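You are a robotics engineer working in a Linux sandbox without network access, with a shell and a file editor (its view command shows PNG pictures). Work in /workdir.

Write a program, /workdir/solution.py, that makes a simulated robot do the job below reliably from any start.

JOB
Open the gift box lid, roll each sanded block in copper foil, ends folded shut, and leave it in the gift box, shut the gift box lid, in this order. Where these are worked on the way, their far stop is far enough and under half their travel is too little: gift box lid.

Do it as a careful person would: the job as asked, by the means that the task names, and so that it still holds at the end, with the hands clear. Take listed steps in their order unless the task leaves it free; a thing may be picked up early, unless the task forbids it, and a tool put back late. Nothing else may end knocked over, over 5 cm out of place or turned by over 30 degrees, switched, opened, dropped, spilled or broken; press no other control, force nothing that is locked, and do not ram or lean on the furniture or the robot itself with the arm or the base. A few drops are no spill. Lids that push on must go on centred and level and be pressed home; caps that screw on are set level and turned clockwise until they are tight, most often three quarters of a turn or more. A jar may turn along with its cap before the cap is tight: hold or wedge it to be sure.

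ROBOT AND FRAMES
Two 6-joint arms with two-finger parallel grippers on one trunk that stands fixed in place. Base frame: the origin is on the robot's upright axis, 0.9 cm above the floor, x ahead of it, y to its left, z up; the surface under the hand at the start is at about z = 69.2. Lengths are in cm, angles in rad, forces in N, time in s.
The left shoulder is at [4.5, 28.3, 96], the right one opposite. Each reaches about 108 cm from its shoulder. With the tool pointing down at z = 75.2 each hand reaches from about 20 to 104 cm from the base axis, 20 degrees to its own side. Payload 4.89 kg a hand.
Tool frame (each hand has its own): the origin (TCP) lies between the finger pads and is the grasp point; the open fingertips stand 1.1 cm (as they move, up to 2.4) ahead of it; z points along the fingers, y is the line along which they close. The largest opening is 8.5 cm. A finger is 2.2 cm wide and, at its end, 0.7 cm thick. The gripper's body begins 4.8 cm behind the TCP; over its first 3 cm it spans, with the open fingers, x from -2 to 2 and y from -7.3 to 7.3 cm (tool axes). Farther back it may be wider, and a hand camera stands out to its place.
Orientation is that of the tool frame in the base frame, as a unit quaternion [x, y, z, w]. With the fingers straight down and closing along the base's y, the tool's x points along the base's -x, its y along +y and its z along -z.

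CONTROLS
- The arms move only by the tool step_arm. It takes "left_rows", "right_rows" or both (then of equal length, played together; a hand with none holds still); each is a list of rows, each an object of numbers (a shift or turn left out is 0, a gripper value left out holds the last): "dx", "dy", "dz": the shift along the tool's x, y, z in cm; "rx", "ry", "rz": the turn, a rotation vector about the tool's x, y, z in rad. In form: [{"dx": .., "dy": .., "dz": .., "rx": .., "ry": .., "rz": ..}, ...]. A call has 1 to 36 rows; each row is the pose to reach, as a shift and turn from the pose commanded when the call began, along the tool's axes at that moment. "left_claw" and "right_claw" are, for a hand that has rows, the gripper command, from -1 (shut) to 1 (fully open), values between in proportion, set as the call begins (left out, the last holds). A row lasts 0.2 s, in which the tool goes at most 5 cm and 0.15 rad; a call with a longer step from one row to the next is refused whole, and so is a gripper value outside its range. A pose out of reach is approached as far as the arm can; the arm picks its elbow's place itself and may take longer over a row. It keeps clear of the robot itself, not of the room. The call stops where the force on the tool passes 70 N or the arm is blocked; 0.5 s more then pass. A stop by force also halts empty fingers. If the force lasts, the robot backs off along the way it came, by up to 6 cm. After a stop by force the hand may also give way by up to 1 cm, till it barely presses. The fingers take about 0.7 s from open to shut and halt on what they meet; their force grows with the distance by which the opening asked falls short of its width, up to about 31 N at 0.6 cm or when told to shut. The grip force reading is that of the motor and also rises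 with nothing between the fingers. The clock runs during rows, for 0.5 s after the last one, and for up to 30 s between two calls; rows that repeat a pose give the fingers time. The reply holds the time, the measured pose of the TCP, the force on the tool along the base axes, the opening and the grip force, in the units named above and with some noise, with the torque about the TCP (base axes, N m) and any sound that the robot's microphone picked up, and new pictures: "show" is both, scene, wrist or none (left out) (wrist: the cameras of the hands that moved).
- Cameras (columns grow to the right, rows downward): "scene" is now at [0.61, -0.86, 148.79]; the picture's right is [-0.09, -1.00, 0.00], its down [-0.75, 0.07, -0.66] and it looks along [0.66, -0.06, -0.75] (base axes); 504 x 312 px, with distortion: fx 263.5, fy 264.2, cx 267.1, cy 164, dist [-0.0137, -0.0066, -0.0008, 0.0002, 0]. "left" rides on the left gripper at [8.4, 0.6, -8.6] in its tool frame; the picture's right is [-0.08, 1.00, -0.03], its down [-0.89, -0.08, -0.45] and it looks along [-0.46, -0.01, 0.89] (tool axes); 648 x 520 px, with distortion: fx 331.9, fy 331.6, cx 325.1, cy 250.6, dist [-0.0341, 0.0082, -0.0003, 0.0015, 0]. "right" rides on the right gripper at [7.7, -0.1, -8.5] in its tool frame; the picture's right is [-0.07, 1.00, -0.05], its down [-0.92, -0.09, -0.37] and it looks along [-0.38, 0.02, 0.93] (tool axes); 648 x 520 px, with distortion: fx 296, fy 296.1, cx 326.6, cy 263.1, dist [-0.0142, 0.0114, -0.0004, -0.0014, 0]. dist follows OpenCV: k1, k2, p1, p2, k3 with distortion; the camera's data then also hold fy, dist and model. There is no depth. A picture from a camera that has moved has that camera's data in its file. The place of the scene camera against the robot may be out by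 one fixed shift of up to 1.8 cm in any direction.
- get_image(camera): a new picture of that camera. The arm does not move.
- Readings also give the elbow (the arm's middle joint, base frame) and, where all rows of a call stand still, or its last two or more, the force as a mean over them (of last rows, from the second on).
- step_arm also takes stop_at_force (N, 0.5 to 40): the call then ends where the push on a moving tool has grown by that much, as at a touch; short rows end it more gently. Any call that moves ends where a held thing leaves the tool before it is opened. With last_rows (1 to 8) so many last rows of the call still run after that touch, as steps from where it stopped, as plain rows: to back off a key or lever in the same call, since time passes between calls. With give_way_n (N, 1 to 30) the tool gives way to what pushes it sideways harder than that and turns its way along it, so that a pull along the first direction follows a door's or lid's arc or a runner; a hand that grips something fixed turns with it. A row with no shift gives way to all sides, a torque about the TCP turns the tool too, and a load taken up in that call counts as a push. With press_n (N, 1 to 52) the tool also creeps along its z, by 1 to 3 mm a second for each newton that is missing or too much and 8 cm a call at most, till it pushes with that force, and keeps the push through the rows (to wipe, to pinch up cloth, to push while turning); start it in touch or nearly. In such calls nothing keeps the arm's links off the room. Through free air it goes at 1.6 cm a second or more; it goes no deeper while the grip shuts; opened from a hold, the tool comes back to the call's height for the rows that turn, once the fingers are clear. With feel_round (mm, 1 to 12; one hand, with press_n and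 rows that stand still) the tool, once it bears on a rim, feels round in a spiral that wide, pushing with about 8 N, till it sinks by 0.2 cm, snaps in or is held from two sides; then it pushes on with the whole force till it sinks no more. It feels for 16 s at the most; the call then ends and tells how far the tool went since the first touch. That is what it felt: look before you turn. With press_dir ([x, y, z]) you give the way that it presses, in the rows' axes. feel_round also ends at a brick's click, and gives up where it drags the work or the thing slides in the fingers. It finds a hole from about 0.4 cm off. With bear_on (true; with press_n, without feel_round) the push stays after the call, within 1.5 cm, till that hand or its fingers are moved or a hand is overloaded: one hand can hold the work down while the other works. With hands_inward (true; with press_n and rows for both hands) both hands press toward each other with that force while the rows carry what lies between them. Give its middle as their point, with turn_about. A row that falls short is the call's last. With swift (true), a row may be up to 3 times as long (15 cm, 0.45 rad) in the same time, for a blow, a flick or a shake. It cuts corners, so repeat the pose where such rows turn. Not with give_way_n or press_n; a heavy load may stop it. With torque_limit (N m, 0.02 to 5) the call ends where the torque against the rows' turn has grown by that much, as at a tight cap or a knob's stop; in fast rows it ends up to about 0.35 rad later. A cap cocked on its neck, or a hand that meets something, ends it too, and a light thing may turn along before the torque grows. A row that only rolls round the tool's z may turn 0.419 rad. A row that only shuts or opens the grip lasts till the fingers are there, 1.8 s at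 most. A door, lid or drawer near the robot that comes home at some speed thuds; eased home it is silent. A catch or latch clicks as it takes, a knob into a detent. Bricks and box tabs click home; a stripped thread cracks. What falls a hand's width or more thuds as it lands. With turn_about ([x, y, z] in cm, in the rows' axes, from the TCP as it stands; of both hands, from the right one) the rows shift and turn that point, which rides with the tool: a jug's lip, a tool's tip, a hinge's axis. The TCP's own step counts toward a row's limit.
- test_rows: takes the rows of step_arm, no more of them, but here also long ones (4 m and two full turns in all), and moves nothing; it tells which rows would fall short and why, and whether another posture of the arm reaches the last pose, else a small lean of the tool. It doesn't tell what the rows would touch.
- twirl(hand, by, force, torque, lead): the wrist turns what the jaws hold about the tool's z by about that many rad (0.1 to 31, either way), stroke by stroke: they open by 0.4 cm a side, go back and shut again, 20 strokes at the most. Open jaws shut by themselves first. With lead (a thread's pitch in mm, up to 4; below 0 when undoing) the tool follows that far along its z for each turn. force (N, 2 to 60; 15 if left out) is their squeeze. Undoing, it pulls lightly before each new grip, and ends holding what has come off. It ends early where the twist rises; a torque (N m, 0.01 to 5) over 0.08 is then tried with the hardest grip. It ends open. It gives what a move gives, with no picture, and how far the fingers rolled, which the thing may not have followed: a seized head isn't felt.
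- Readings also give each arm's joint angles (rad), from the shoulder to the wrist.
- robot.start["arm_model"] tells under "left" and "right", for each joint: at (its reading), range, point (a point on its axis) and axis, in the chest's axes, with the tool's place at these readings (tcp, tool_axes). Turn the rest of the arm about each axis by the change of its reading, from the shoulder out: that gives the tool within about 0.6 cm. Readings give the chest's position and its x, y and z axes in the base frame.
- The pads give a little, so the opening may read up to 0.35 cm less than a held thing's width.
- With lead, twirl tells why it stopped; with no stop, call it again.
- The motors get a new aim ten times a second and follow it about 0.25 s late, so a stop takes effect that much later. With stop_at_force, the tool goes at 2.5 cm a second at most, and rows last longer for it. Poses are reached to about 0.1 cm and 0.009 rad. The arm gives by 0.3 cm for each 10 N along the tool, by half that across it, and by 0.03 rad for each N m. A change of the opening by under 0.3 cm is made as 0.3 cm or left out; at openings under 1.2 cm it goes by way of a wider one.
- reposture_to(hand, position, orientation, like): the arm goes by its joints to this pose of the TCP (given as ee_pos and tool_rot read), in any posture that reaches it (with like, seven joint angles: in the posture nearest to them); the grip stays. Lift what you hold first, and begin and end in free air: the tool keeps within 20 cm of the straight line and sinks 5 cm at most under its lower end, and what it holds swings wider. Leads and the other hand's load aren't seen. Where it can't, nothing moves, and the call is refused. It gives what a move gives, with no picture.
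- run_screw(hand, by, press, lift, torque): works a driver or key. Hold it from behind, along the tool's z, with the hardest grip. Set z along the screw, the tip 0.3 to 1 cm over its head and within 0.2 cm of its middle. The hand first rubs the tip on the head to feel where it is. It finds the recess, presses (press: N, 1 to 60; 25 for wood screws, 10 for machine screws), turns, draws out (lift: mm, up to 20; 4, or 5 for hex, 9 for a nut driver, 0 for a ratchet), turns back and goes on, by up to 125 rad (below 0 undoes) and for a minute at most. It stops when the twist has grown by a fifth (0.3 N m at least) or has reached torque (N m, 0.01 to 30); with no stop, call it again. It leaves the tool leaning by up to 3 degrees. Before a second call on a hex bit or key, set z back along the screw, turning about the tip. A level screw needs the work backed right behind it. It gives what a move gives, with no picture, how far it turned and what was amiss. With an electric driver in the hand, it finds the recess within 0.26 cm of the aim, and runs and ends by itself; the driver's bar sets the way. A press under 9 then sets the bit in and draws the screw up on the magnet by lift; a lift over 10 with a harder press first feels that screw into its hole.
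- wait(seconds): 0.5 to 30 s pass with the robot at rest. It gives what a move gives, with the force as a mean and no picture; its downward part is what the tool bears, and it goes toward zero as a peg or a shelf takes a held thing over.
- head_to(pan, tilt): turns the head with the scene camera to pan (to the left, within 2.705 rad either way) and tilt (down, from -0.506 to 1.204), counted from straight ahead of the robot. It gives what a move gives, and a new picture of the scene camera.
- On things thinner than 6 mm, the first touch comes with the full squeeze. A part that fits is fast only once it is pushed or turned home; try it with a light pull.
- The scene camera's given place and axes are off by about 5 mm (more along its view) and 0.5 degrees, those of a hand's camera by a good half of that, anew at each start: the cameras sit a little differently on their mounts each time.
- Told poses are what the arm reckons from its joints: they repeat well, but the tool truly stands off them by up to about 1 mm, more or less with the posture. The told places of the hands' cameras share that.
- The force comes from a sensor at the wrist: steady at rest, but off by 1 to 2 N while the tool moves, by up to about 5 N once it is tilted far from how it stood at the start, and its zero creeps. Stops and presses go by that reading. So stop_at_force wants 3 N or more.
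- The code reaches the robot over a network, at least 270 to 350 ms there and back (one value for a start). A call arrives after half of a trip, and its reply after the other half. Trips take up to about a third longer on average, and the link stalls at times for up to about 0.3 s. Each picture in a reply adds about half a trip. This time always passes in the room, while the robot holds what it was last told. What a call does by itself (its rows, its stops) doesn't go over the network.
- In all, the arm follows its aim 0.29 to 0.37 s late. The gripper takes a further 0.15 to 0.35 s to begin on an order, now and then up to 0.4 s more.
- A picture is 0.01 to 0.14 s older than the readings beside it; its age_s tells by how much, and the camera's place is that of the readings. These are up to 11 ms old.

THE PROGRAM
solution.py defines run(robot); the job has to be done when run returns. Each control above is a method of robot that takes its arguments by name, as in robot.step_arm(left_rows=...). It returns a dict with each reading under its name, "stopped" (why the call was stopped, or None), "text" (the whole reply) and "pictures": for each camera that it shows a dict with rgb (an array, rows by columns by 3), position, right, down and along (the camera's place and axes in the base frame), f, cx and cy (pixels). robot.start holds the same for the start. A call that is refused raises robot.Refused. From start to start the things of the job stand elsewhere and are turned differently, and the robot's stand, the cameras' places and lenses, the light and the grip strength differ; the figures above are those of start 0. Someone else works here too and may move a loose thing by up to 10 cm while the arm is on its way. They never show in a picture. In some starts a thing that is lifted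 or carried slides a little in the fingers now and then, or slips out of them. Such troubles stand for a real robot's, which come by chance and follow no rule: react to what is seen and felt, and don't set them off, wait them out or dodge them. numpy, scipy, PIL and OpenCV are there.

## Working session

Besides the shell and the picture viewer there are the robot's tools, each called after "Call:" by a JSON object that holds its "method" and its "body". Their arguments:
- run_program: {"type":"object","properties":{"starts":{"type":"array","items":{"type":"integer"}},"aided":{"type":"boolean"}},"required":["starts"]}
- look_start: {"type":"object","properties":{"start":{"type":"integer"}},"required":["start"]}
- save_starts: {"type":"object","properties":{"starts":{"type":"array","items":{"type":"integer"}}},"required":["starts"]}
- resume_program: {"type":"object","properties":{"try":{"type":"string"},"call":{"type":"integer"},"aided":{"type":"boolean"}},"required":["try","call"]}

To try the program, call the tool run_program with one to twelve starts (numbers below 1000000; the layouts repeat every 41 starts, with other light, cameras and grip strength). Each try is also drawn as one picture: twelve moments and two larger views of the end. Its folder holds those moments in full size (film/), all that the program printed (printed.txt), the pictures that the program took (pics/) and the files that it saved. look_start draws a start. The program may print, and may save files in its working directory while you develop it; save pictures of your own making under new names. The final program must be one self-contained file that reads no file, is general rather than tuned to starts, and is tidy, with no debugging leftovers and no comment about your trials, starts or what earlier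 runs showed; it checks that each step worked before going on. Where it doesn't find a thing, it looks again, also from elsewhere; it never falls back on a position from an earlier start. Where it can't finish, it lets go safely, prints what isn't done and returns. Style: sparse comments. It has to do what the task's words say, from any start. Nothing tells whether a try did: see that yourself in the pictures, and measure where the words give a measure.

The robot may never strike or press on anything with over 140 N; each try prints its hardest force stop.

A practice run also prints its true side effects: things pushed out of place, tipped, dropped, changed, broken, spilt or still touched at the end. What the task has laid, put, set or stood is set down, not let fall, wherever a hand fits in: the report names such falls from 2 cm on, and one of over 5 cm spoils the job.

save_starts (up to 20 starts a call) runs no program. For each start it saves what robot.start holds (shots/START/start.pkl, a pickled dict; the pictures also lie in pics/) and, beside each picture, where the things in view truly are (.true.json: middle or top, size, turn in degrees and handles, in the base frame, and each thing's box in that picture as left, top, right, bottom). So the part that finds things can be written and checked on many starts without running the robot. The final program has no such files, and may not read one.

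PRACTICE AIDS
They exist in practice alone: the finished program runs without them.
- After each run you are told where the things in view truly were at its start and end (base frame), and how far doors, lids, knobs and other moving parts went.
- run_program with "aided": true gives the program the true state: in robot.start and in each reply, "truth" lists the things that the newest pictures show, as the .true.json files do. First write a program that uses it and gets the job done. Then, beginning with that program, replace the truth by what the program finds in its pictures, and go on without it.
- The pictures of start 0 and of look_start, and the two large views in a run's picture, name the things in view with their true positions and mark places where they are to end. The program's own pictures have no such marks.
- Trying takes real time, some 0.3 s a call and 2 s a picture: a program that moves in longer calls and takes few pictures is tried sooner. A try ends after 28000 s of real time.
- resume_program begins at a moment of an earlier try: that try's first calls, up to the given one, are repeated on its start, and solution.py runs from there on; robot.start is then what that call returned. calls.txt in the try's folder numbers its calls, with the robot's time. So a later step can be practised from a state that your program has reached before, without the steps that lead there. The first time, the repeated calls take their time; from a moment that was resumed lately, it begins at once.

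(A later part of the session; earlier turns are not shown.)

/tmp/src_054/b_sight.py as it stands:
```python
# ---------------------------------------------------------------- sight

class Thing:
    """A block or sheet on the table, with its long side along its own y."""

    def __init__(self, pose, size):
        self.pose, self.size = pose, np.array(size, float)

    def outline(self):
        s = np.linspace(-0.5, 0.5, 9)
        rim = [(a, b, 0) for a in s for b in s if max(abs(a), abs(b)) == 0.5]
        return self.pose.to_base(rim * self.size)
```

```bash
cd /workdir && cat src/a_motion.py && cat src/c_box.py
```

```text
"""Opens the gift box, rolls each block in a sheet of foil, packs it and shuts the box."""
import contextlib
import itertools

import cv2
import numpy as np
from scipy import ndimage
from scipy.optimize import minimize
from scipy.spatial.transform import Rotation

X, Y, UP = np.eye(3)
QUARTER = np.pi / 2
WIDE = 8.5
PAD = np.array([1.1, 0.5])  # half section of the shut fingertips
CLEAR = 13.0                # travel height over the table


class Trouble(Exception):
    """A step did not work."""


# ---------------------------------------------------------------- geometry

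def unit(v):
    return np.asarray(v, float) / np.linalg.norm(v)


def turn(axis, angle):
    return Rotation.from_rotvec(np.asarray(axis, float) * angle).as_matrix()


def wrapped(angle, period=2 * np.pi):
    return (angle + period / 2) % period - period / 2


def heading(v):
    return np.arctan2(v[1], v[0])


def steps(first, last, count):
    return np.linspace(first, last, count + 1)[1:]


class Pose:
    def __init__(self, p=(0, 0, 0), R=np.eye(3)):
        self.p, self.R = np.array(p, float), R

    def __mul__(self, other):
        return Pose(self.p + self.R @ other.p, self.R @ other.R)

    def __add__(self, shift):
        return Pose(self.p + shift, self.R)

    def inverse(self):
        return Pose(-self.p @ self.R, self.R.T)

    def to_base(self, points):
        return np.asarray(points) @ self.R.T + self.p

    def to_own(self, points):
        return (np.asarray(points) - self.p) @ self.R

    def back(self, distance):
        return self + self.R[:, 2] * -distance

    def toward(self, other, share):
        twist = Rotation.from_matrix(self.R.T @ other.R).as_rotvec()
        return Pose(self.p + (other.p - self.p) * share, self.R @ turn(twist, share))

    def distance(self, other):
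        return np.linalg.norm(self.p - other.p) + 10 * Rotation.from_matrix(self.R.T @ other.R).magnitude()

    @property
    def yaw(self):
        return heading(self.R[:, 0])


def level(p, yaw):
    return Pose(p, turn(UP, yaw))


def aim(along, camera):
    """Tool axes with the fingers along one direction and the camera toward another."""
    z = unit(along)
    x = unit(camera - z * (camera @ z))
    return np.column_stack([x, np.cross(z, x), z])


def leaning(side, outward, forward=0.0):
    """Tool axes with the camera toward +-y, tilted out to that side and then forward."""
    return turn(Y, forward) @ aim(-UP - Y * side * np.tan(outward), Y * side)


def tip(opening=0.0):
    """How far the fingertips stand ahead of the TCP."""
    return np.sqrt(5.75 ** 2 - (opening / 2 - 0.55) ** 2) - 3.3


def fingertip(point, R, facing=-UP):
    """Pose in which the shut fingertips meet a surface at this point."""
    corner = PAD * np.clip(20 * (facing @ R)[:2], -1, 1)
    return Pose(point - R @ [*corner, tip()], R)


def outside(points, pose, low, high):
    """Least level distance of points from a rectangle, negative within it."""
    own = pose.to_own(points)[..., :2]
    over = np.maximum(np.subtract(low, own), own - high)
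    return (np.linalg.norm(np.maximum(over, 0), axis=-1) + np.minimum(over.max(-1), 0)).min()


def inside(points, polygon):
    """Least level distance of points from a polygon's rim, negative outside it."""
    return min(cv2.pointPolygonTest(np.float32(polygon), (float(x), float(y)), True) for x, y, _ in points)


# ---------------------------------------------------------------- arms

class Arm:
    def __init__(self, rig, name, side):
        self.rig, self.name, self.side = rig, name, side
        start = rig.robot.start
        model = start["arm_model"][name]
        joints, across = np.array(model["point"]), unit(model["axis"][1])
        links = np.linalg.norm(np.cross(np.diff(joints[[1, 3, 4]], axis=0), across), axis=1)
        hand = model["tcp"] - joints[5]
        self.shoulder = joints[0] + start["chest position"]
        self.offset = (joints[5] - joints[0]) @ across
        self.length = links.sum()
        self.wrist = abs(hand @ model["axis"][5])
        self.hand = hand @ model["tool_axes"][2]
        self.read(start)
        self.goal, self.grip = self.pose, WIDE

    def read(self, reply):
        axes = Rotation.from_quat(reply[self.name + "_tool_rot"]).as_matrix()
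        self.pose = Pose(reply[self.name + "_ee_pos"], axes)
        self.force = np.array(reply[self.name + "_force"])
        self.opening = reply[self.name + "_gripper_width"]
        self.squeeze = reply[self.name + "_grip_force"]
        self.loaded = self.squeeze > 2 and self.opening > 1.2

    def posture(self, pose):
        """Wrist roll at this pose, and the least room left to any limit (about cm)."""
        centre = pose.back(self.hand).p - self.shoulder
        swing = heading(centre) - np.arcsin(np.clip(self.offset / np.hypot(*centre[:2]), -1, 1))
        across = np.array([-np.sin(swing), np.cos(swing), 0])
        link = np.cross(pose.R[:, 2], across)
        forearm_end = centre - unit(link) * self.wrist - across * self.offset
        roll = np.arctan2(link @ pose.R[:, 1], -link @ pose.R[:, 0])
        height = min(centre[2], forearm_end[2]) + self.shoulder[2] - self.rig.table
        return roll, min(self.length - 0.5 - np.linalg.norm(forearm_end), 2 * (height - 7.5),
                         30 * (3.0 - abs(roll)), 30 * (np.linalg.norm(link) - 0.3))

    def room(self, *poses):
        return min(self.posture(pose)[1] for pose in poses)

    def swing(self, first, last):
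        """Poses from one to another that keep the wrist roll within its range."""
        roll = self.posture(last)[0] - self.posture(first)[0]
        unrolled = last * level((0, 0, 0), -roll)
        return [first.toward(unrolled, s) * level((0, 0, 0), roll * s) for s in steps(0, 1, 4)]

    def above(self, pose, height):
        """The pose raised to a height over the table, or as near to it as the arm gets."""
        rise = max(0, self.rig.table + height - pose.p[2])
        while rise > 2 and self.room(pose + UP * rise) < min(0, self.room(pose)):
            rise -= 2
        return pose + UP * rise

    def route(self, target, height=CLEAR):
        """Up, across at a safe height and down to the target."""
        first, last = self.above(self.goal, height), self.above(target, height)
        return [first, *self.swing(first, last), target]

    def rows(self, way, speed):
        """Splits a way into rows. A number in it stands for so many rows at rest."""
        poses = [self.goal]
        for target in way:
            last = poses[-1]
            if isinstance(target, int):
                poses += [last] * target
                continue
            angle = Rotation.from_matrix(last.R.T @ target.R).magnitude()
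            count = int(np.ceil(max(np.linalg.norm(target.p - last.p) / speed, angle / 0.14) - 1e-3))
            poses += [last.toward(target, s) for s in steps(0, 1, count)]
        return poses[1:] or poses

    def move(self, *way, grip=None, **options):
        return self.rig.move({self: way}, {self: grip}, **options)

    def travel(self, target, height=CLEAR, grip=None):
        """Goes to the target while the other arm makes way."""
        other = self.rig.other(self)
        ways = {self: self.route(target, height)}
        limit = max(other.side * pose.p[1] for pose in (target, target.back(self.hand))) + 24
        nearest = min(other.side * pose.p[1] for pose in (other.goal, other.goal.back(self.hand)))
        if nearest < limit - 1:
            spot = np.clip(other.goal.p[0], 48, 60), other.side * max(limit, 22), self.rig.table + height + 4
            ways[other] = other.route(Pose(spot, leaning(other.side, 0)), height)
            ways[self].insert(1, min(int((limit - nearest) / 3), 8))
        self.rig.move(ways, {self: grip})

    def touch(self, direction, depth, force=3.0):
        """Creeps along a direction and tells whether something was met."""
        return bool(self.move(self.goal + direction * depth, speed=0.12, stop_at_force=force))

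    def clasp(self, width):
        """Closes bit by bit till it holds lightly, since foil does not bear a hard grip."""
        for grip in np.arange(width - 0.3, 0.9, -0.32):
            self.move(grip=grip)
            if self.squeeze > 6:
                break

    def press(self, force):
        self.move(8, press_n=force, bear_on=True, press_dir=(-UP @ self.goal.R).tolist())

    def ease_off(self):
        self.move(self.goal + UP * 6, speed=0.8)
        self.goal = self.pose


class Rig:
    def __init__(self, robot):
        self.robot = robot
        self.table = 69.5
        self.arms = self.left, self.right = Arm(self, "left", 1), Arm(self, "right", -1)

    def other(self, arm):
        return self.right if arm is self.left else self.left

    def nearer(self, point):
        return self.left if point[1] > 0 else self.right

    def move(self, ways, grips={}, speed=4.5, **options):
        """Plays the arms' ways together. Returns the reason of a stop that was asked for."""
        poses = {arm: arm.rows(way, speed) for arm, way in ways.items()}
        count = max(map(len, poses.values()))
        poses = {arm: way + way[-1:] * (count - len(way)) for arm, way in poses.items()}
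        done = halts = 0
        while done < count:
            parts = {arm: way[done:done + 36] for arm, way in poses.items()}
            stopped = self.step(parts, grips, options)
            if not stopped:
                done += 36
            elif "left the tool" in stopped and halts < 4:
                # Foil that slips off a finger ends the call too; the grip is checked later on.
                halts += 1
                done += int(np.argmin(sum(np.array([pose.distance(arm.goal) for pose in part])
                                          for arm, part in parts.items())))
                self.move({arm: [way[done]] for arm, way in poses.items()}, grips, speed)
            elif "stop_at_force" in options and "limit" not in stopped:
                return stopped
            else:
                raise Trouble(stopped)
        return None

    def step(self, parts, grips, options):
        call = dict(options)
        for arm, part in parts.items():
            own = [arm.goal.inverse() * pose for pose in part]
            values = [[*pose.p, *Rotation.from_matrix(pose.R).as_rotvec()] for pose in own]
            call[arm.name + "_rows"] = [dict(zip(("dx", "dy", "dz", "rx", "ry", "rz"), map(float, row)))
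                                        for row in values]
            if grips.get(arm) is not None:
                arm.grip = grips[arm]
                call[arm.name + "_claw"] = float(np.clip(2 * arm.grip / WIDE - 1, -1, 1))
        try:
            reply = self.robot.step_arm(**call)
        except self.robot.Refused as refusal:
            raise Trouble(str(refusal)) from refusal
        for arm in self.arms:
            arm.read(reply)
        short = [arm for arm, part in parts.items()
                 if arm.name + " hand out of reach" in reply["text"] and arm.pose.distance(part[-1]) > 1.5]
        for arm, part in parts.items():
            # Rows are relative, so the reckoned goal is drawn to the reading after each long free move.
            free = arm.goal.distance(part[-1]) > 5 and np.linalg.norm(arm.force) < 7
            arm.goal = part[-1].toward(arm.pose, 1 if reply["stopped"] or arm in short else 0.7 * free)
        if short and not reply["stopped"]:
            raise Trouble("a pose is out of reach")
        return reply["stopped"]

    def both(self, way_of, grip=None, **options):
        return self.move({arm: way_of(arm) for arm in self.arms}, dict.fromkeys(self.arms, grip), **options)

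    def withdraw(self):
        """Sets down what the hands hold, lets go and lifts them clear."""
        for arm in self.arms:
            with contextlib.suppress(Trouble):
                if arm.loaded:
                    arm.move(arm.goal + UP * (self.table + tip() - arm.goal.p[2]), speed=0.4, stop_at_force=6)
            with contextlib.suppress(Trouble):
                free = arm.goal.back(3)
                arm.move(3, free, arm.above(free, 20), speed=2.5, grip=arm.opening + 1.2 * (arm.opening > 0.1))


# ---------------------------------------------------------------- the gift box

SQUEEZE = -0.55
LAG = 0.35      # tilt past upright that starts the lid


def wall_grip(arm, half, x, gap, forward, outward=0.3):
    point = np.array([x, arm.side * (half + gap), 3.0])
    R = leaning(arm.side, outward, forward)
    return Pose(point - R @ (-PAD[0], 0, tip()), R)


def squeeze(rig, grip, height=CLEAR):
    """Takes the box between both shut hands; grip(arm, gap) gives their poses."""
    rig.both(lambda arm: arm.route(grip(arm, 2.0) + UP * 4, height), grip=0)
    if rig.both(lambda arm: [grip(arm, 2.0)], speed=0.5, stop_at_force=10):
        raise Trouble("there is no room beside the box")
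    rig.both(lambda arm: [grip(arm, SQUEEZE)], speed=0.4)
    across = unit(rig.left.goal.p - rig.right.goal.p)
    yielded = sum(arm.side * (arm.pose.p - arm.goal.p) @ across for arm in rig.arms)
    if yielded < 0.5:
        let_go(rig, grip)
        raise Trouble("the box is not between the hands")


def let_go(rig, grip):
    rig.both(lambda arm: [*(grip(arm, gap) for gap in (-0.3, 0, 0.3, 1, 2)), grip(arm, 2) + UP * 7], speed=2.5)


def strokes(rig, box, goal):
    """Splits a move of the box into carries in which the hands stay left and right of it."""
    left = wrapped(goal.yaw - box.yaw)
    sense = 1 if left >= 0 else -1
    while True:
        options = []
        for quarters in range(4):
            start = wrapped(box.yaw + quarters * QUARTER)
            angle = left if sense * (start + left) < 0.95 else sense * 0.85 - start
            if -1.05 < sense * start < 0.8:
                stroke = HALF[1 - quarters % 2], level(box.p, start), level(goal.p, start + angle)
                room = min(carry_lean(arm, *stroke)[0] for arm in rig.arms)
                options.append((min(room, 2) + 0.1 * abs(angle) - 0.01 * abs(start), angle, stroke))
        _, angle, stroke = max(options, key=lambda option: option[0])
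        yield stroke
        box, left = level(goal.p, box.yaw + angle), left - angle
        if abs(left) < 1e-6:
            return


def carry_lean(arm, half, first, last):
    """The least lean that lets this hand do a carry, and the room it leaves."""
    options = []
    for lean in [*itertools.product((-0.1, -0.35, -0.6, -0.85, 0.2), (0.3, 0.55)), (-0.9, 0.15)]:
        grip = wall_grip(arm, half, 0, 2, *lean)
        options.append((arm.room(*(frame * grip + UP * z for frame in (first, last) for z in (0, 8))), lean))
        if options[-1][0] > 4:
            break
    return max(options)


def carry_box(rig, box, goal):
    for half, first, last in strokes(rig, box, goal):
        lean = {arm: carry_lean(arm, half, first, last)[1] for arm in rig.arms}

        def grip_at(frame):
            return lambda arm, gap=SQUEEZE: frame * wall_grip(arm, half, 0, gap, *lean[arm])

        count = int(max(np.linalg.norm(last.p - first.p) / 1.5, abs(last.yaw - first.yaw) / 0.11)) + 1
        frames = ([first + UP * z for z in (0.5, 1.4, 2.6)]
                  + [first.toward(last, s) + UP * 2.6 for s in steps(0, 1, count)]
                  + [last + UP * z for z in (1.5, 0.7, 0.3, 0)])
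        squeeze(rig, grip_at(first))
        rig.both(lambda arm: [grip_at(frame)(arm) for frame in frames])
        let_go(rig, grip_at(last))


def tilted(box, angle, shift):
    """The box tipped over its rear edge, which meanwhile comes nearer by the shift."""
    edge = X * HALF[0]
    return box * Pose(edge - X * shift * min(angle / SLUMPED, 1), turn(Y, angle)) * Pose(-edge)


def unfolding(box, shift):
    """Stages from the box on its back to the open box. As the hinge rises, the lid sinks onto the table."""
    ahead, stages = box.R[:, 0], []
    for a in np.linspace(0, QUARTER, 16):
        over = Pose(HINGE, turn(Y, np.interp(a, (0, 0.42, 1.2), (0, LAG, 0)))) * Pose(-HINGE)
        lift = (UP * np.sin(a) + ahead * (1 - np.cos(a))) * LID_DEPTH
        stages.append((tilted(box, QUARTER, shift) * over + lift, QUARTER, LAG))
    return stages + [(tilted(box, a, shift) + (UP + ahead) * LID_DEPTH * max(0, a - LAG) / (QUARTER - LAG),
                      a, min(a, LAG)) for a in steps(QUARTER, 0, 20)]


def tilt_grip(frame, angle, lag=0.0):
    return lambda arm, gap=SQUEEZE: frame * wall_grip(arm, HALF[1], -2.0, gap, -0.88 - lag, 0.3 + 0.38 * angle)


def catch_poses(box, shift, side):
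    """For the box on its back: a finger on its front wall, and one before the tab on this side."""
    frame = box * Pose((HALF[0] - shift, 0, 2 * HALF[0]))
    holder = fingertip(X * 1.5, aim((0.6, 0.55 * side, -1), -Y * side))
    pusher = fingertip(np.array([2.1, side * TAB_SIDE, 0]), leaning(side, 0, -0.1), X)
    return frame * holder, frame * pusher


def opening_plan(rig, box):
    """How near to stand the box up and which hand pushes a tab, after the room this leaves."""
    best = None
    for shift in (3, 6, 9, 12, 15, 18):
        room, side = max((min(arm.room(catch_poses(box, shift, arm.side)[1] + box.R[:, 0] * 2.5), 9)
                          + 0.001 * arm.side * box.p[1], arm.side) for arm in rig.arms)
        farthest = tilt_grip(tilted(box, QUARTER + LAG, shift) + UP * 2, QUARTER, LAG)
        for arm in rig.arms:
            room = min(room, arm.room(tilt_grip(box, 0)(arm, 2)) + 1, arm.room(farthest(arm)))
        best = max(best or (room, shift, side), (room - 0.02 * shift, shift, side))
        if room > 2:
            break
    return best


def work_place(rig, box, jobs, top):
    """A pose near the present one where the box can be opened and is in nothing's way."""
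    foil = np.vstack([Thing(sheet.pose.toward(place, s), sheet.size).outline()
                      for sheet, _, place in jobs for s in (0, 0.33, 0.67, 1)])
    ends = np.vstack([block.outline() for _, block, _ in jobs])
    middles = [block.pose.p for _, block, _ in jobs]
    low, high = (-7.2, -10.1), (HINGE[0] + LID_LENGTH + 0.5, 10.1)
    options = []
    yaws = [*np.radians(np.arange(-30, 31, 10)), np.clip(box.yaw, -0.55, 0.55)]
    for dx, dy, yaw in itertools.product(range(-16, 27, 2), range(-20, 21, 2), yaws):
        place = level(box.p + (dx, dy, 0), yaw)
        free = min(outside(foil, place, low, high) - 2.5, outside(ends, place, low, high) - 1.5,
                   outside(middles, place, low, high) - 6,
                   inside(place.to_base(list(itertools.product((-7, 15), (-10, 10), [0]))), top) - 2)
        moved = np.hypot(dx, dy) + 4 * abs(wrapped(yaw - box.yaw))
        options.append((0.1 * moved + 0.7 * (moved > 0) + 3 * yaw ** 2 - 4 * min(free, 0), place))
    best, best_cost = box, np.inf
    for cost, place in sorted(options, key=lambda option: option[0])[:400]:
        if cost < best_cost:
            room = min(opening_plan(rig, place)[0], closing_plan(rig, place)[0])
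            cost += 2 * max(0, 2 - room)
            if cost < best_cost:
                best, best_cost = place, cost
    return best


def open_lid(rig, box):
    """The lid snaps shut harder than the box weighs, so the box is stood on its back to be held."""
    _, shift, side = opening_plan(rig, box)
    squeeze(rig, tilt_grip(box, 0))
    rig.both(lambda arm: [tilt_grip(tilted(box, a, shift), a)(arm) + UP * 0.6 * np.sin(2 * a)
                          for a in steps(0, QUARTER, 18)])
    let_go(rig, tilt_grip(tilted(box, QUARTER, shift), QUARTER))
    with contextlib.suppress(Trouble):
        undo_catch(rig, box, shift, side)
    lay_down(rig, box, shift, QUARTER)


def lay_down(rig, box, shift, tilt):
    stages = [stage for stage in unfolding(box, shift) if stage[1] < tilt + 0.01]
    squeeze(rig, tilt_grip(*stages[0]), 20)
    rig.both(lambda arm: [tilt_grip(*stage)(arm) for stage in stages])
    let_go(rig, tilt_grip(box, 0))


def undo_catch(rig, box, shift, side):
    pusher = rig.left if side > 0 else rig.right
    holder = rig.other(pusher)
    on_wall = dict(zip((holder, pusher), catch_poses(box, shift, side)))
    ahead, across = box.R[:, 0], box.R[:, 1]
    rig.both(lambda arm: [*arm.route(on_wall[arm] + UP * 4 + across * arm.side * 7, 20)])
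    rig.both(lambda arm: [on_wall[arm] + UP * 3, on_wall[arm] + UP * 0.7], speed=2.5)
    try:
        if not holder.touch(-UP, 1.6, 4):
            raise Trouble("the box does not stand on its back")
        holder.press(50)
        pusher.touch(-UP, 1.6)
        pusher.move(pusher.goal + UP * 0.14)
        pusher.touch(ahead, 2.6, 5)
        at_tab = pusher.goal
        for force in (19, 26, 34):
            pusher.move(at_tab + ahead * 2.2, speed=0.08, stop_at_force=force)
            given = (pusher.pose.p - at_tab.p) @ ahead
            pusher.move(at_tab + ahead * -0.2, speed=0.4)
            if given > 0.45:
                break
    finally:
        pusher.move(pusher.goal + UP * 4)
        holder.ease_off()
        rig.both(lambda arm: [arm.goal + across * arm.side * 7])


def lid_finger(arm, box, angle, radius, face, yaw, gap=0.0):
    """A finger across the lid's side edge, on its outer (1) or inner (-1) face."""
    point = HINGE + turn(Y, angle) @ (-radius, arm.side * (10 + gap), 0.55 + face * 2.2)
    R = turn(UP, arm.side * yaw) @ leaning(-arm.side, -0.9)
    return box * Pose(point, R).back(tip() - 1.6)


def closing_plan(rig, box):
    """The hand that lifts the open lid, how far out and how far turned to the robot, after the room left."""
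    options = [(min(arm.room(lid_finger(arm, box, LID_TRAVEL, radius, 1, yaw)), 2 + 0.2 * radius - 0.5 * yaw),
                arm.side, radius, yaw)
               for arm in rig.arms for radius in (7, 9.5, 12) for yaw in (0.0, 0.3, 0.6)]
    return max(options)


def lower_lid(rig, box):
    """One finger lifts the lid over the top, where it sinks onto a finger of the other hand."""
    _, side, radius, yaw = closing_plan(rig, box)

    def finger(arm, angle, gap=0.0):
        if arm.side == side:
            return lid_finger(arm, box, angle, np.interp(angle, (1.6, 2.6), (10, radius)), 1,
                              np.interp(angle, (1.6, 2.6), (0, yaw)), gap)
        return lid_finger(arm, box, np.interp(angle, (0.5, 1.4, LID_TRAVEL), (0.3, 1.2, 1.25)), 11, -1, 0.0, gap)

    rig.both(lambda arm: arm.route(finger(arm, LID_TRAVEL, 5)), grip=0)
    rig.both(lambda arm: [*(finger(arm, LID_TRAVEL, gap) for gap in steps(5, 0, 5)),
                          *(finger(arm, angle) for angle in steps(LID_TRAVEL, 0.5, 31))])
    rig.both(lambda arm: [arm.goal.back(distance) for distance in (*steps(0, 3, 8), 5, 8)])


def press_lid(rig, box):
    """Presses the lid home over its catch."""
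    options = [(arm, box * fingertip(np.array([-4.3, 0, HINGE[2] + LID_DEPTH]), leaning(arm.side, 0, lean)))
               for lean in (0, -0.3) for arm in rig.arms]
    arm, pose = max(options, key=lambda option: min(option[0].room(option[1]), 4))
    arm.travel(pose + UP * 1.6, grip=0)
    met = arm.touch(-UP, 4, 36)
    arm.move(pose + UP * 6)
    if not met:
        raise Trouble("the lid is not on the box")
```

```bash
cd /workdir && cat src/b_sight.py; cat tools/sum.sh tools/ends.py
```

```text
# ---------------------------------------------------------------- sight

BLOCK_SHAPE = 0.216  # width to length
BLOCK_HEIGHT = 1.8
# Box frame: origin under its middle, x toward the hinge, z up.
HALF = (6.68, 9.92)
HINGE = np.array([6.9, 0, 4.67])
LID_DEPTH, LID_LENGTH, LID_TRAVEL = 1.3, 13.7, 3.05
TAB_SIDE = 6.1
SLUMPED = 1.18  # tilt at which the box rests on its fallen lid
# The ways the box can rest, as its tilt and the lid's angle.
SHUT, AJAR, OPEN, ON_BACK, ON_LID = STATES = (0, 0), (0, 0.05), (0, LID_TRAVEL), (QUARTER, 0), (SLUMPED, 2.02)


class Thing:
    """A block, sheet or parcel on the table, with its long side along its own y."""

    def __init__(self, pose, size):
        self.pose, self.size = pose, np.array(size, float)

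    def distance(self, point):
        return np.hypot(*(self.pose.p - point)[:2])

    def outline(self):
        s = np.linspace(-0.5, 0.5, 9)
        rim = [(a, b, 0) for a in s for b in s if max(abs(a), abs(b)) == 0.5]
        return self.pose.to_base(rim * self.size)


class Box(Thing):
    def __init__(self, pose, state, view):
        super().__init__(pose, (2 * HALF[0], 2 * HALF[1], 2))
        self.state, self.filled = state, view.covered(self)


def grid(middle, half, step):
    s = np.arange(-half, half + step / 2, step)
    return middle + np.stack(np.meshgrid(s, s, [0], indexing="ij"), -1)[:, :, 0]


def about(point, angle):
    return Pose(point, turn(Y, angle)) * Pose(-point)


def wireframe(state):
    """Points on the lines of the clear box that show up bluish: its rims and the grooves in floor and lid."""
    def ring(x, y, z):
        along_x = [(a, b, z) for a in np.linspace(1 - x, x - 1, 9) for b in (-y, y)]
        return np.array(along_x + [(a, b, z) for a in (-x, x) for b in np.linspace(1 - y, y - 1, 14)])

    tilt, angle = state
    lid = np.vstack([ring(5.12, 8.26, 5.5), ring(6.88, 10.15, 4.85)][:2 if angle > 1 else 1])
    base = np.vstack([ring(6.77, 10.07, 4.65), ring(6.35, 9.68, 0.2), ring(5.33, 8.69, 0)])
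    return about(X * HALF[0], tilt).to_base(np.vstack([base, about(HINGE, angle).to_base(lid)]))


class View:
    """A picture of the table round a point, with its hues taken relative to the cloth."""

    def __init__(self, picture, point, shift=0.0):
        self.picture, self.point = picture, point
        self.camera = Pose(picture["position"], np.column_stack([picture[k] for k in ("right", "down", "along")]))
        self.camera += shift
        self.drop = self.camera.p[2] - point[2]
        r, g, b = np.log(cv2.GaussianBlur(np.float32(picture["rgb"]), (0, 0), 0.7) + 6).transpose(2, 0, 1)
        tones = np.stack([g, r - g, b - (r + g) / 2])
        seen = np.array([self.sample(tone, grid(point, 25, 0.7)).ravel() for tone in tones])
        pale = seen[:, (seen[0] > 0) & (abs(seen[1:]) < 0.25).all(0)]
        cloth = np.median(pale[:, pale[0] >= np.median(pale[0])], axis=1)
        self.light, self.red, self.blue = light, red, blue = tones - cloth[:, None, None]
        self.exposure = np.exp(cloth[0] + cloth[1] / 2 + cloth[2])
        self.copper = (red > 0.27) & (red > -0.45 * blue)
        self.wood = (blue < np.interp(self.drop, (30, 75), (-0.17, -0.1))) & (red < -0.42 * blue) & (light > -1.5)
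        self.cloth = (abs(red) < 0.07) & (abs(blue - 0.06) < 0.14) & (light > -0.8)
        self.tint = np.where(self.cloth, blue, 0)

    def pixels(self, points):
        own = self.camera.to_own(points)
        x, y = own[..., 0] / own[..., 2], own[..., 1] / own[..., 2]
        k1, k2, p1, p2, _ = self.picture["dist"]
        r = np.minimum(x * x + y * y, 2.5)
        gain = 1 + k1 * r + k2 * r * r + 2 * (p1 * y + p2 * x)
        return np.stack([self.picture["fy"] * (y * gain + p1 * r) + self.picture["cy"],
                         self.picture["f"] * (x * gain + p2 * r) + self.picture["cx"]])

    def sample(self, image, points):
        return ndimage.map_coordinates(np.asarray(image, np.float32), self.pixels(points), order=1)

    def things(self, mask, height, least, most):
        """The patches of a mask, as cuboids of this height, whose width and length lie within bounds."""
        drop = self.drop
        points = grid(self.point + UP * height, 0.9 * drop, drop / 350)
        plan = cv2.morphologyEx(np.uint8(self.sample(mask, points) > 0.5), cv2.MORPH_OPEN, np.ones((5, 5)))
        found = []
        for contour in cv2.findContours(plan, cv2.RETR_EXTERNAL, cv2.CHAIN_APPROX_NONE)[0]:
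            rim = points[contour[:, 0, 1], contour[:, 0, 0]]
            _, sides, angle = cv2.minAreaRect(np.float32(rim[:, :2]))
            frame = level(self.camera.p - UP * drop, wrapped(np.radians(angle) + QUARTER * (sides[0] > sides[1]), np.pi))
            own = frame.to_own(rim)[:, :2]
            # A side that faces the camera shows down to its lower edge.
            low, high = own.min(0), own.max(0)
            low, high = np.maximum(low, low * drop / (drop - height)), np.minimum(high, high * drop / (drop - height))
            if all(least < high - low) and all(high - low < most):
                found.append(Thing(frame * Pose((*(low + high) / 2, 0)), (*high - low, height)))
        return found

    def sheets(self):
        return self.things(self.copper, 0.1, (14.5, 16.5), (19.5, 21.5))

    def blocks(self):
        found = self.things(self.wood, BLOCK_HEIGHT, (1.2, 9.5), (4.8, 15.5))
        for block in found:
            width, length, _ = block.size
            sides = BLOCK_SHAPE * length, length, BLOCK_HEIGHT
            block.size[:] = sides if width > 0.88 * sides[0] else sides[::-1]
        return found

    def parcels(self):
        return self.things(self.copper, 2.0, (1.5, 10), (8, 24))

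    def covered(self, thing):
        """The share of a thing's top that shows foil."""
        return self.sample(self.copper, thing.pose.to_base(grid(UP, 0.45, 0.05) * thing.size)).mean()

    def lines(self):
        """How much each pixel looks like a line of the box."""
        lines = cv2.morphologyEx(self.tint, cv2.MORPH_TOPHAT, np.ones((13, 13)))
        lines = np.minimum((lines - np.median(lines[self.cloth])) / 0.05, 1) - 0.15
        return np.float32(lines * ndimage.binary_erosion(self.cloth, iterations=2))

    def match(self, lines, wires, yaws):
        """The level pose near the point in which the wires best lie on the lines, after how well they do."""
        step, half, middle = 0.2, 40, self.point + UP * HINGE[2]
        plan = np.pad(cv2.GaussianBlur(self.sample(lines, grid(middle, half, step)), (0, 0), 1.2), 1)
        shifts, corner, options = np.arange(-13, 13.1, 0.5), middle - self.camera.p - (half, half, 0), []
        for yaw in yaws:
            rays = level(self.point, yaw).to_base(wires) - self.camera.p
            cells = ((rays[:, :2, None] + shifts) * corner[2] / rays[:, 2:, None] - corner[:2, None]) / step
            cells = np.clip(cells + 1.5, 0, len(plan) - 1).astype(int)
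            scores = plan[cells[:, 0, :, None], cells[:, 1, None, :]].sum(0)
            options.append((scores.max(), *shifts[[*np.unravel_index(scores.argmax(), scores.shape)]], 0, yaw))

        def misfit(v):
            return 20 * v[2] ** 4 - self.sample(lines, level(self.point + v[:3], v[3]).to_base(wires)).sum()

        guess = np.array(max(options)[1:])
        simplex = [guess, *guess + np.diag((0.2, 0.2, 0.3, 0.03))]
        fit = minimize(misfit, guess, method="Nelder-Mead", tol=0.005, options={"initial_simplex": simplex})
        return -fit.fun, level(self.point + (*fit.x[:2], 0), fit.x[3])

    def tabs(self, box):
        """How clearly the lid's two tabs show at the front of a box in this pose."""
        spots = np.array(list(itertools.product([-7.15], (-6.3, -5.9, -5.5, 5.5, 5.9, 6.3), (3.4, 4, 4.6))))
        tints = [self.sample(self.tint, box.to_base(spots + Y * aside)).mean() for aside in (-1.8, 0, 1.8)]
        return tints[1] - (tints[0] + tints[2]) / 2

    def boxes(self):
        lines, yaws = self.lines(), np.linspace(-QUARTER, QUARTER, 40)
        fits = [(*self.match(lines, wireframe(state), yaws + half_turn), state)
                for state in STATES for half_turn in (0, np.pi)]
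        self.fits = fits
        score, pose, state = max(fits, key=lambda fit: fit[0])
        if state in (SHUT, AJAR):
            pose = max(pose, pose * level((0, 0, 0), np.pi), key=self.tabs)
        return [Box(pose, state, self)] if score > 40 else []

    def table_top(self):
        """The corners of the cloth."""
        points = grid(self.point, 65, 0.5)
        cloth = self.sample(self.cloth & (self.light > -0.45), points) > 0.9
        depth = ndimage.distance_transform_edt(ndimage.binary_fill_holes(ndimage.binary_closing(cloth, iterations=4)))
        radius = 0.7 * depth.max()
        body = points[ndimage.distance_transform_edt(depth < radius) <= radius]
        frame = level(self.point, np.radians(cv2.minAreaRect(np.float32(body[:, :2]))[2]))
        (x0, y0, _), (x1, y1, _) = np.percentile(frame.to_own(body), (0.3, 99.7), axis=0)
        return frame.to_base([(x0, y0, 0), (x1, y0, 0), (x1, y1, 0), (x0, y1, 0)])[:, :2]

    def bluish_places(self, top):
        """Where on the table the box may be, the likeliest place first."""
        points = grid(self.point + UP * 3, 65, 0.5)
        corners = np.int32((top - points[0, 0, :2]) / 0.5)
        within = cv2.fillPoly(np.zeros(points.shape[:2], np.uint8), [corners], 1).T
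        bare = (ndimage.binary_erosion(self.sample(self.cloth, points) > 0.9, iterations=3)
                & ndimage.binary_erosion(within, iterations=12))
        tint = self.sample(self.tint, points) * bare
        near, far = (ndimage.gaussian_filter(tint, size) / (ndimage.gaussian_filter(1.0 * bare, size) + 1e-6)
                     for size in (2.5, 20))
        tint = np.where(bare, near - far, 1)
        bluish = ndimage.gaussian_filter(np.minimum(ndimage.white_tophat(tint, 45), 0.1) * bare, 10)
        peaks = (bluish == ndimage.maximum_filter(bluish, 25)) & (bluish > 0)
        return list(points[peaks][np.argsort(-bluish[peaks])][:5])


def nearest(things, point, reach=np.inf):
    return sorted((thing for thing in things if thing.distance(point) < reach), key=lambda thing: thing.distance(point))


class Eye:
    def __init__(self, rig):
        self.rig = rig
        self.mount = {arm: np.zeros(3) for arm in rig.arms}
        self.glare = dict.fromkeys(rig.arms, 0)
        self.top = None

    def picture(self, camera):
        return self.rig.robot.get_image(camera=camera)["pictures"][camera]

    def overview(self, pan=None):
        """A view from the head; given a pan, with the hands out of the way."""
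        if pan is not None:
            self.rig.both(lambda arm: arm.route(Pose((42, 38 * arm.side, self.rig.table + 30), aim(-UP, -X))))
            self.rig.robot.head_to(pan=pan, tilt=0.85)
        return View(self.picture("scene"), np.array([70, 0, self.rig.table]))

    def look(self, point, distance, yaw=0.0, arms=None):
        """A view from the hand that is best placed for it and not dazzled."""
        options = []
        for arm, lean in itertools.product(arms or self.rig.arms, (0, 0.25, 0.5, 0.75, 1)):
            pose = Pose(point, turn(Y, -lean) @ turn(UP, yaw) @ aim(-UP, -X)).back(distance)
            cost = 20 * (lean + max(0, 1 - arm.room(pose))) + 0.2 * arm.goal.distance(pose)
            options.append((cost + self.glare[arm] - 0.5 * arm.side * point[1], arm, pose))
        _, arm, pose = min(options, key=lambda option: option[0])
        if arm.goal.distance(pose) > 4 or arm.opening < WIDE - 1:
            arm.travel(pose, grip=WIDE)
        view = View(self.picture(arm.name), point, arm.pose.R @ self.mount[arm])
        self.glare[arm] = max(0, view.exposure - 200)
        return view

    def survey(self):
        """Finds the table's height and the things on it."""
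        views = []
        for pan in (None, 0.0, 0.35, -0.35):
            view = self.overview(pan)
            top = view.table_top()
            sheets, blocks = ([thing for thing in kind(view) if inside([thing.pose.p], top) > 2]
                              for kind in (View.sheets, View.blocks))
            views.append((sheets, blocks, top, view))
            if len(sheets) == len(blocks) > 1:
                break
        sheets, blocks, self.top, view = max(views, key=lambda seen: len(seen[0]) * len(seen[1]))
        if not sheets or not blocks:
            raise Trouble("the foil or the blocks are not found")
        places = view.bluish_places(self.top)
        self.feel_table(max(sheets, key=lambda sheet: sheet.pose.p[1]))
        for arm in self.rig.arms:
            self.calibrate(arm, max(sheets, key=lambda sheet: arm.side * sheet.pose.p[1]))
        rough, sheets = sheets[0], [self.find_sheet(sheet) for sheet in sheets]
        self.top += (sheets[0].pose.p - rough.pose.p)[:2]
        return sheets, [self.find_block(block.pose) for block in blocks], self.find(View.boxes, places, 22)

    def feel_table(self, sheet):
        arm = self.rig.nearer(sheet.pose.p)
        arm.travel(fingertip(sheet.pose.p + UP * 3, leaning(arm.side, 0)), grip=0)
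        if not arm.touch(-UP, 6):
            raise Trouble("the table is not met")
        self.rig.table = arm.pose.p[2] - tip() + 0.05

    def on_table(self, point):
        return np.array([*point[:2], self.rig.table])

    def calibrate(self, arm, sheet):
        """Finds where a hand's camera truly sits, from views of one sheet that have to agree."""
        middle = self.on_table(sheet.pose.p)
        rows = [np.eye(5, 6) * 0.05]
        for yaw, aside in ((-arm.side * QUARTER, 0), (0, 6 * arm.side), (0, -6 * arm.side)):
            view = self.look(middle + sheet.pose.R[:, 1] * aside, 21, sheet.pose.yaw + yaw, [arm])
            for seen in nearest(view.sheets(), middle, 8):
                middle = seen.pose.p if len(rows) == 1 else middle
                ray = seen.pose.p - view.camera.p
                effect = np.c_[np.eye(2), -ray[:2] / ray[2]] @ arm.pose.R
                rows.append(np.c_[effect, np.eye(2), (middle - seen.pose.p)[:2]])
        rows = np.vstack(rows)
        mount = np.linalg.lstsq(rows[:, :5], rows[:, 5], rcond=None)[0][:3]
        if np.linalg.norm(mount) < 1.8:
            self.mount[arm] = mount

    def lookouts(self, kind, places):
        """The places close up, then from higher up and from the sides, then what the head sees."""
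        for rise, aside in ((0, 0), (12, 0), (4, 9), (4, -9)):
            yield from ((place + Y * aside, rise) for place in places[:None if not rise else 1])
        view = self.overview(0.0)
        if kind is View.boxes:
            yield from ((place, 4) for place in view.bluish_places(self.top))
        else:
            yield from ((thing.pose.p, 0) for thing in nearest(kind(view), places[0])
                        if inside([thing.pose.p], self.top) > 0)

    def find(self, kind, places, distance=18):
        """Searches till a thing of this kind is seen close up and in the middle of the view."""
        for point, rise in self.lookouts(kind, places):
            for _ in range(3):
                seen = nearest(kind(self.look(self.on_table(point), distance + rise)), point, 13)
                if not seen:
                    break
                if not rise and seen[0].distance(point) < 4.5:
                    return seen[0]
                point, rise = seen[0].pose.p, 0
        raise Trouble("a thing is not found any more")

    def find_box(self, *poses):
        return self.find(View.boxes, [pose.p for pose in poses], 22)

    def find_block(self, *poses):
        return self.find(View.blocks, [pose.p for pose in poses])

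    def find_sheet(self, sheet):
        return self.find_foil(View.sheets, sheet)

    def find_foil(self, kind, foil):
        """Foil that touches other foil has no outline of its own; it then only has to cover its place."""
        def seen(view):
            found = kind(view)
            return [foil] if not nearest(found, foil.pose.p, 13) and view.covered(foil) > 0.9 else found

        return self.find(seen, [foil.pose.p])

    def foil_at(self, pose, size):
        return self.look(self.on_table(pose.p), 18).covered(Thing(pose, size))


#!/bin/sh
for d in /workdir/runs/$1_*; do s=${d##*start}; echo "== $s (L$((s%41))) $(tail -1 $d/log.txt | cut -d' ' -f1,2)"; awk '/^[0-9]+ \[/{n=$1} /SEE|RAISE|stopped|thud|reach/{if($1=="RAISE")print "RAISE@" n substr($0,6,60); else print}' $d/log.txt | sed 's/SEE //; s/  */ /g; s/\[ /[/g; s/ \]/]/g; s/ $//; s/ [LR][0-9]* p\[.*\(stopped\|heard\)/ \1/' | cut -c1-110 | tr '\n' ';'; echo; done
# ends.py NNN : per start: flap,tube,parcel (rectified) + two end views
import sys;sys.path.insert(0,'/workdir/tools')
from data import *
rows={}
def tone(im): return np.ascontiguousarray((255*(im/np.percentile(im,97)).clip(0,1)**.6).astype(np.uint8))
for tag in (sys.argv[2] if len(sys.argv)>2 else 'flap,tube').split(','):
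    for f,c,T,pt in wrist(tag,sys.argv[1]):
        v=View(c,pt);G=grid(pt+UP*2,12,.075)[95:225][::-1,::-1]
        im=tone(np.dstack([v.sample(c['rgb'][...,k],G) for k in(2,1,0)]))
        cv2.putText(im,f[9:].split('_')[0],(2,10),0,.35,(255,0,0));rows.setdefault(f.split('/')[0],[]).append((f,im))
for d in rows:
    for f in glob.glob(f'/workdir/runs/{d}/s*_end.png'):
        rows[d].append((f[14:],tone(cv2.resize(cv2.imread(f)[190:385,210:450],(160,130),interpolation=cv2.INTER_AREA).astype(np.float32))))
R=[np.hstack([i for _,i in sorted(r,key=lambda a:a[0])]) for _,r in sorted(rows.items())];n=max(r.shape[1] for r in R)
cv2.imwrite('/tmp/m.png',np.vstack([np.pad(r,((0,0),(0,n-r.shape[1]),(0,0))) for r in R]))
```

```bash
cd /workdir && python3 tools/ends.py 065 && cp /tmp/m.png /tmp/m65.png && python3 tools/ends.py 062 && cp /tmp/m.png /tmp/m62.png; ls runs | tail -15; ls runs/065_*start9; nproc; free -g
```

```text
064_start3
064_start5
064_start9
065_start1
065_start10
065_start1033
065_start1036
065_start12
065_start14
065_start15
065_start18
065_start2
065_start3
065_start5
065_start9
calls.txt
film
film.png
log.txt
pics
printed.txt
s01_flap.pkl
s01_flap.png
s02_qENDflapl.png
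s03_tube.pkl
s03_tube.png
s04_qENDtubel.png
s05_qfoldl.png
s06_qfoldr.png
s07_qfoldl.png
s08_qfoldr.png
s09_tube.pkl
s09_tube.png
s10_qENDtubel.png
s11_end.png
s12_end.png
solution.py
2
               total        used        free      shared  buff/cache   available
Mem:               3           0           3           0           0           3
Swap:              0           0           0
```

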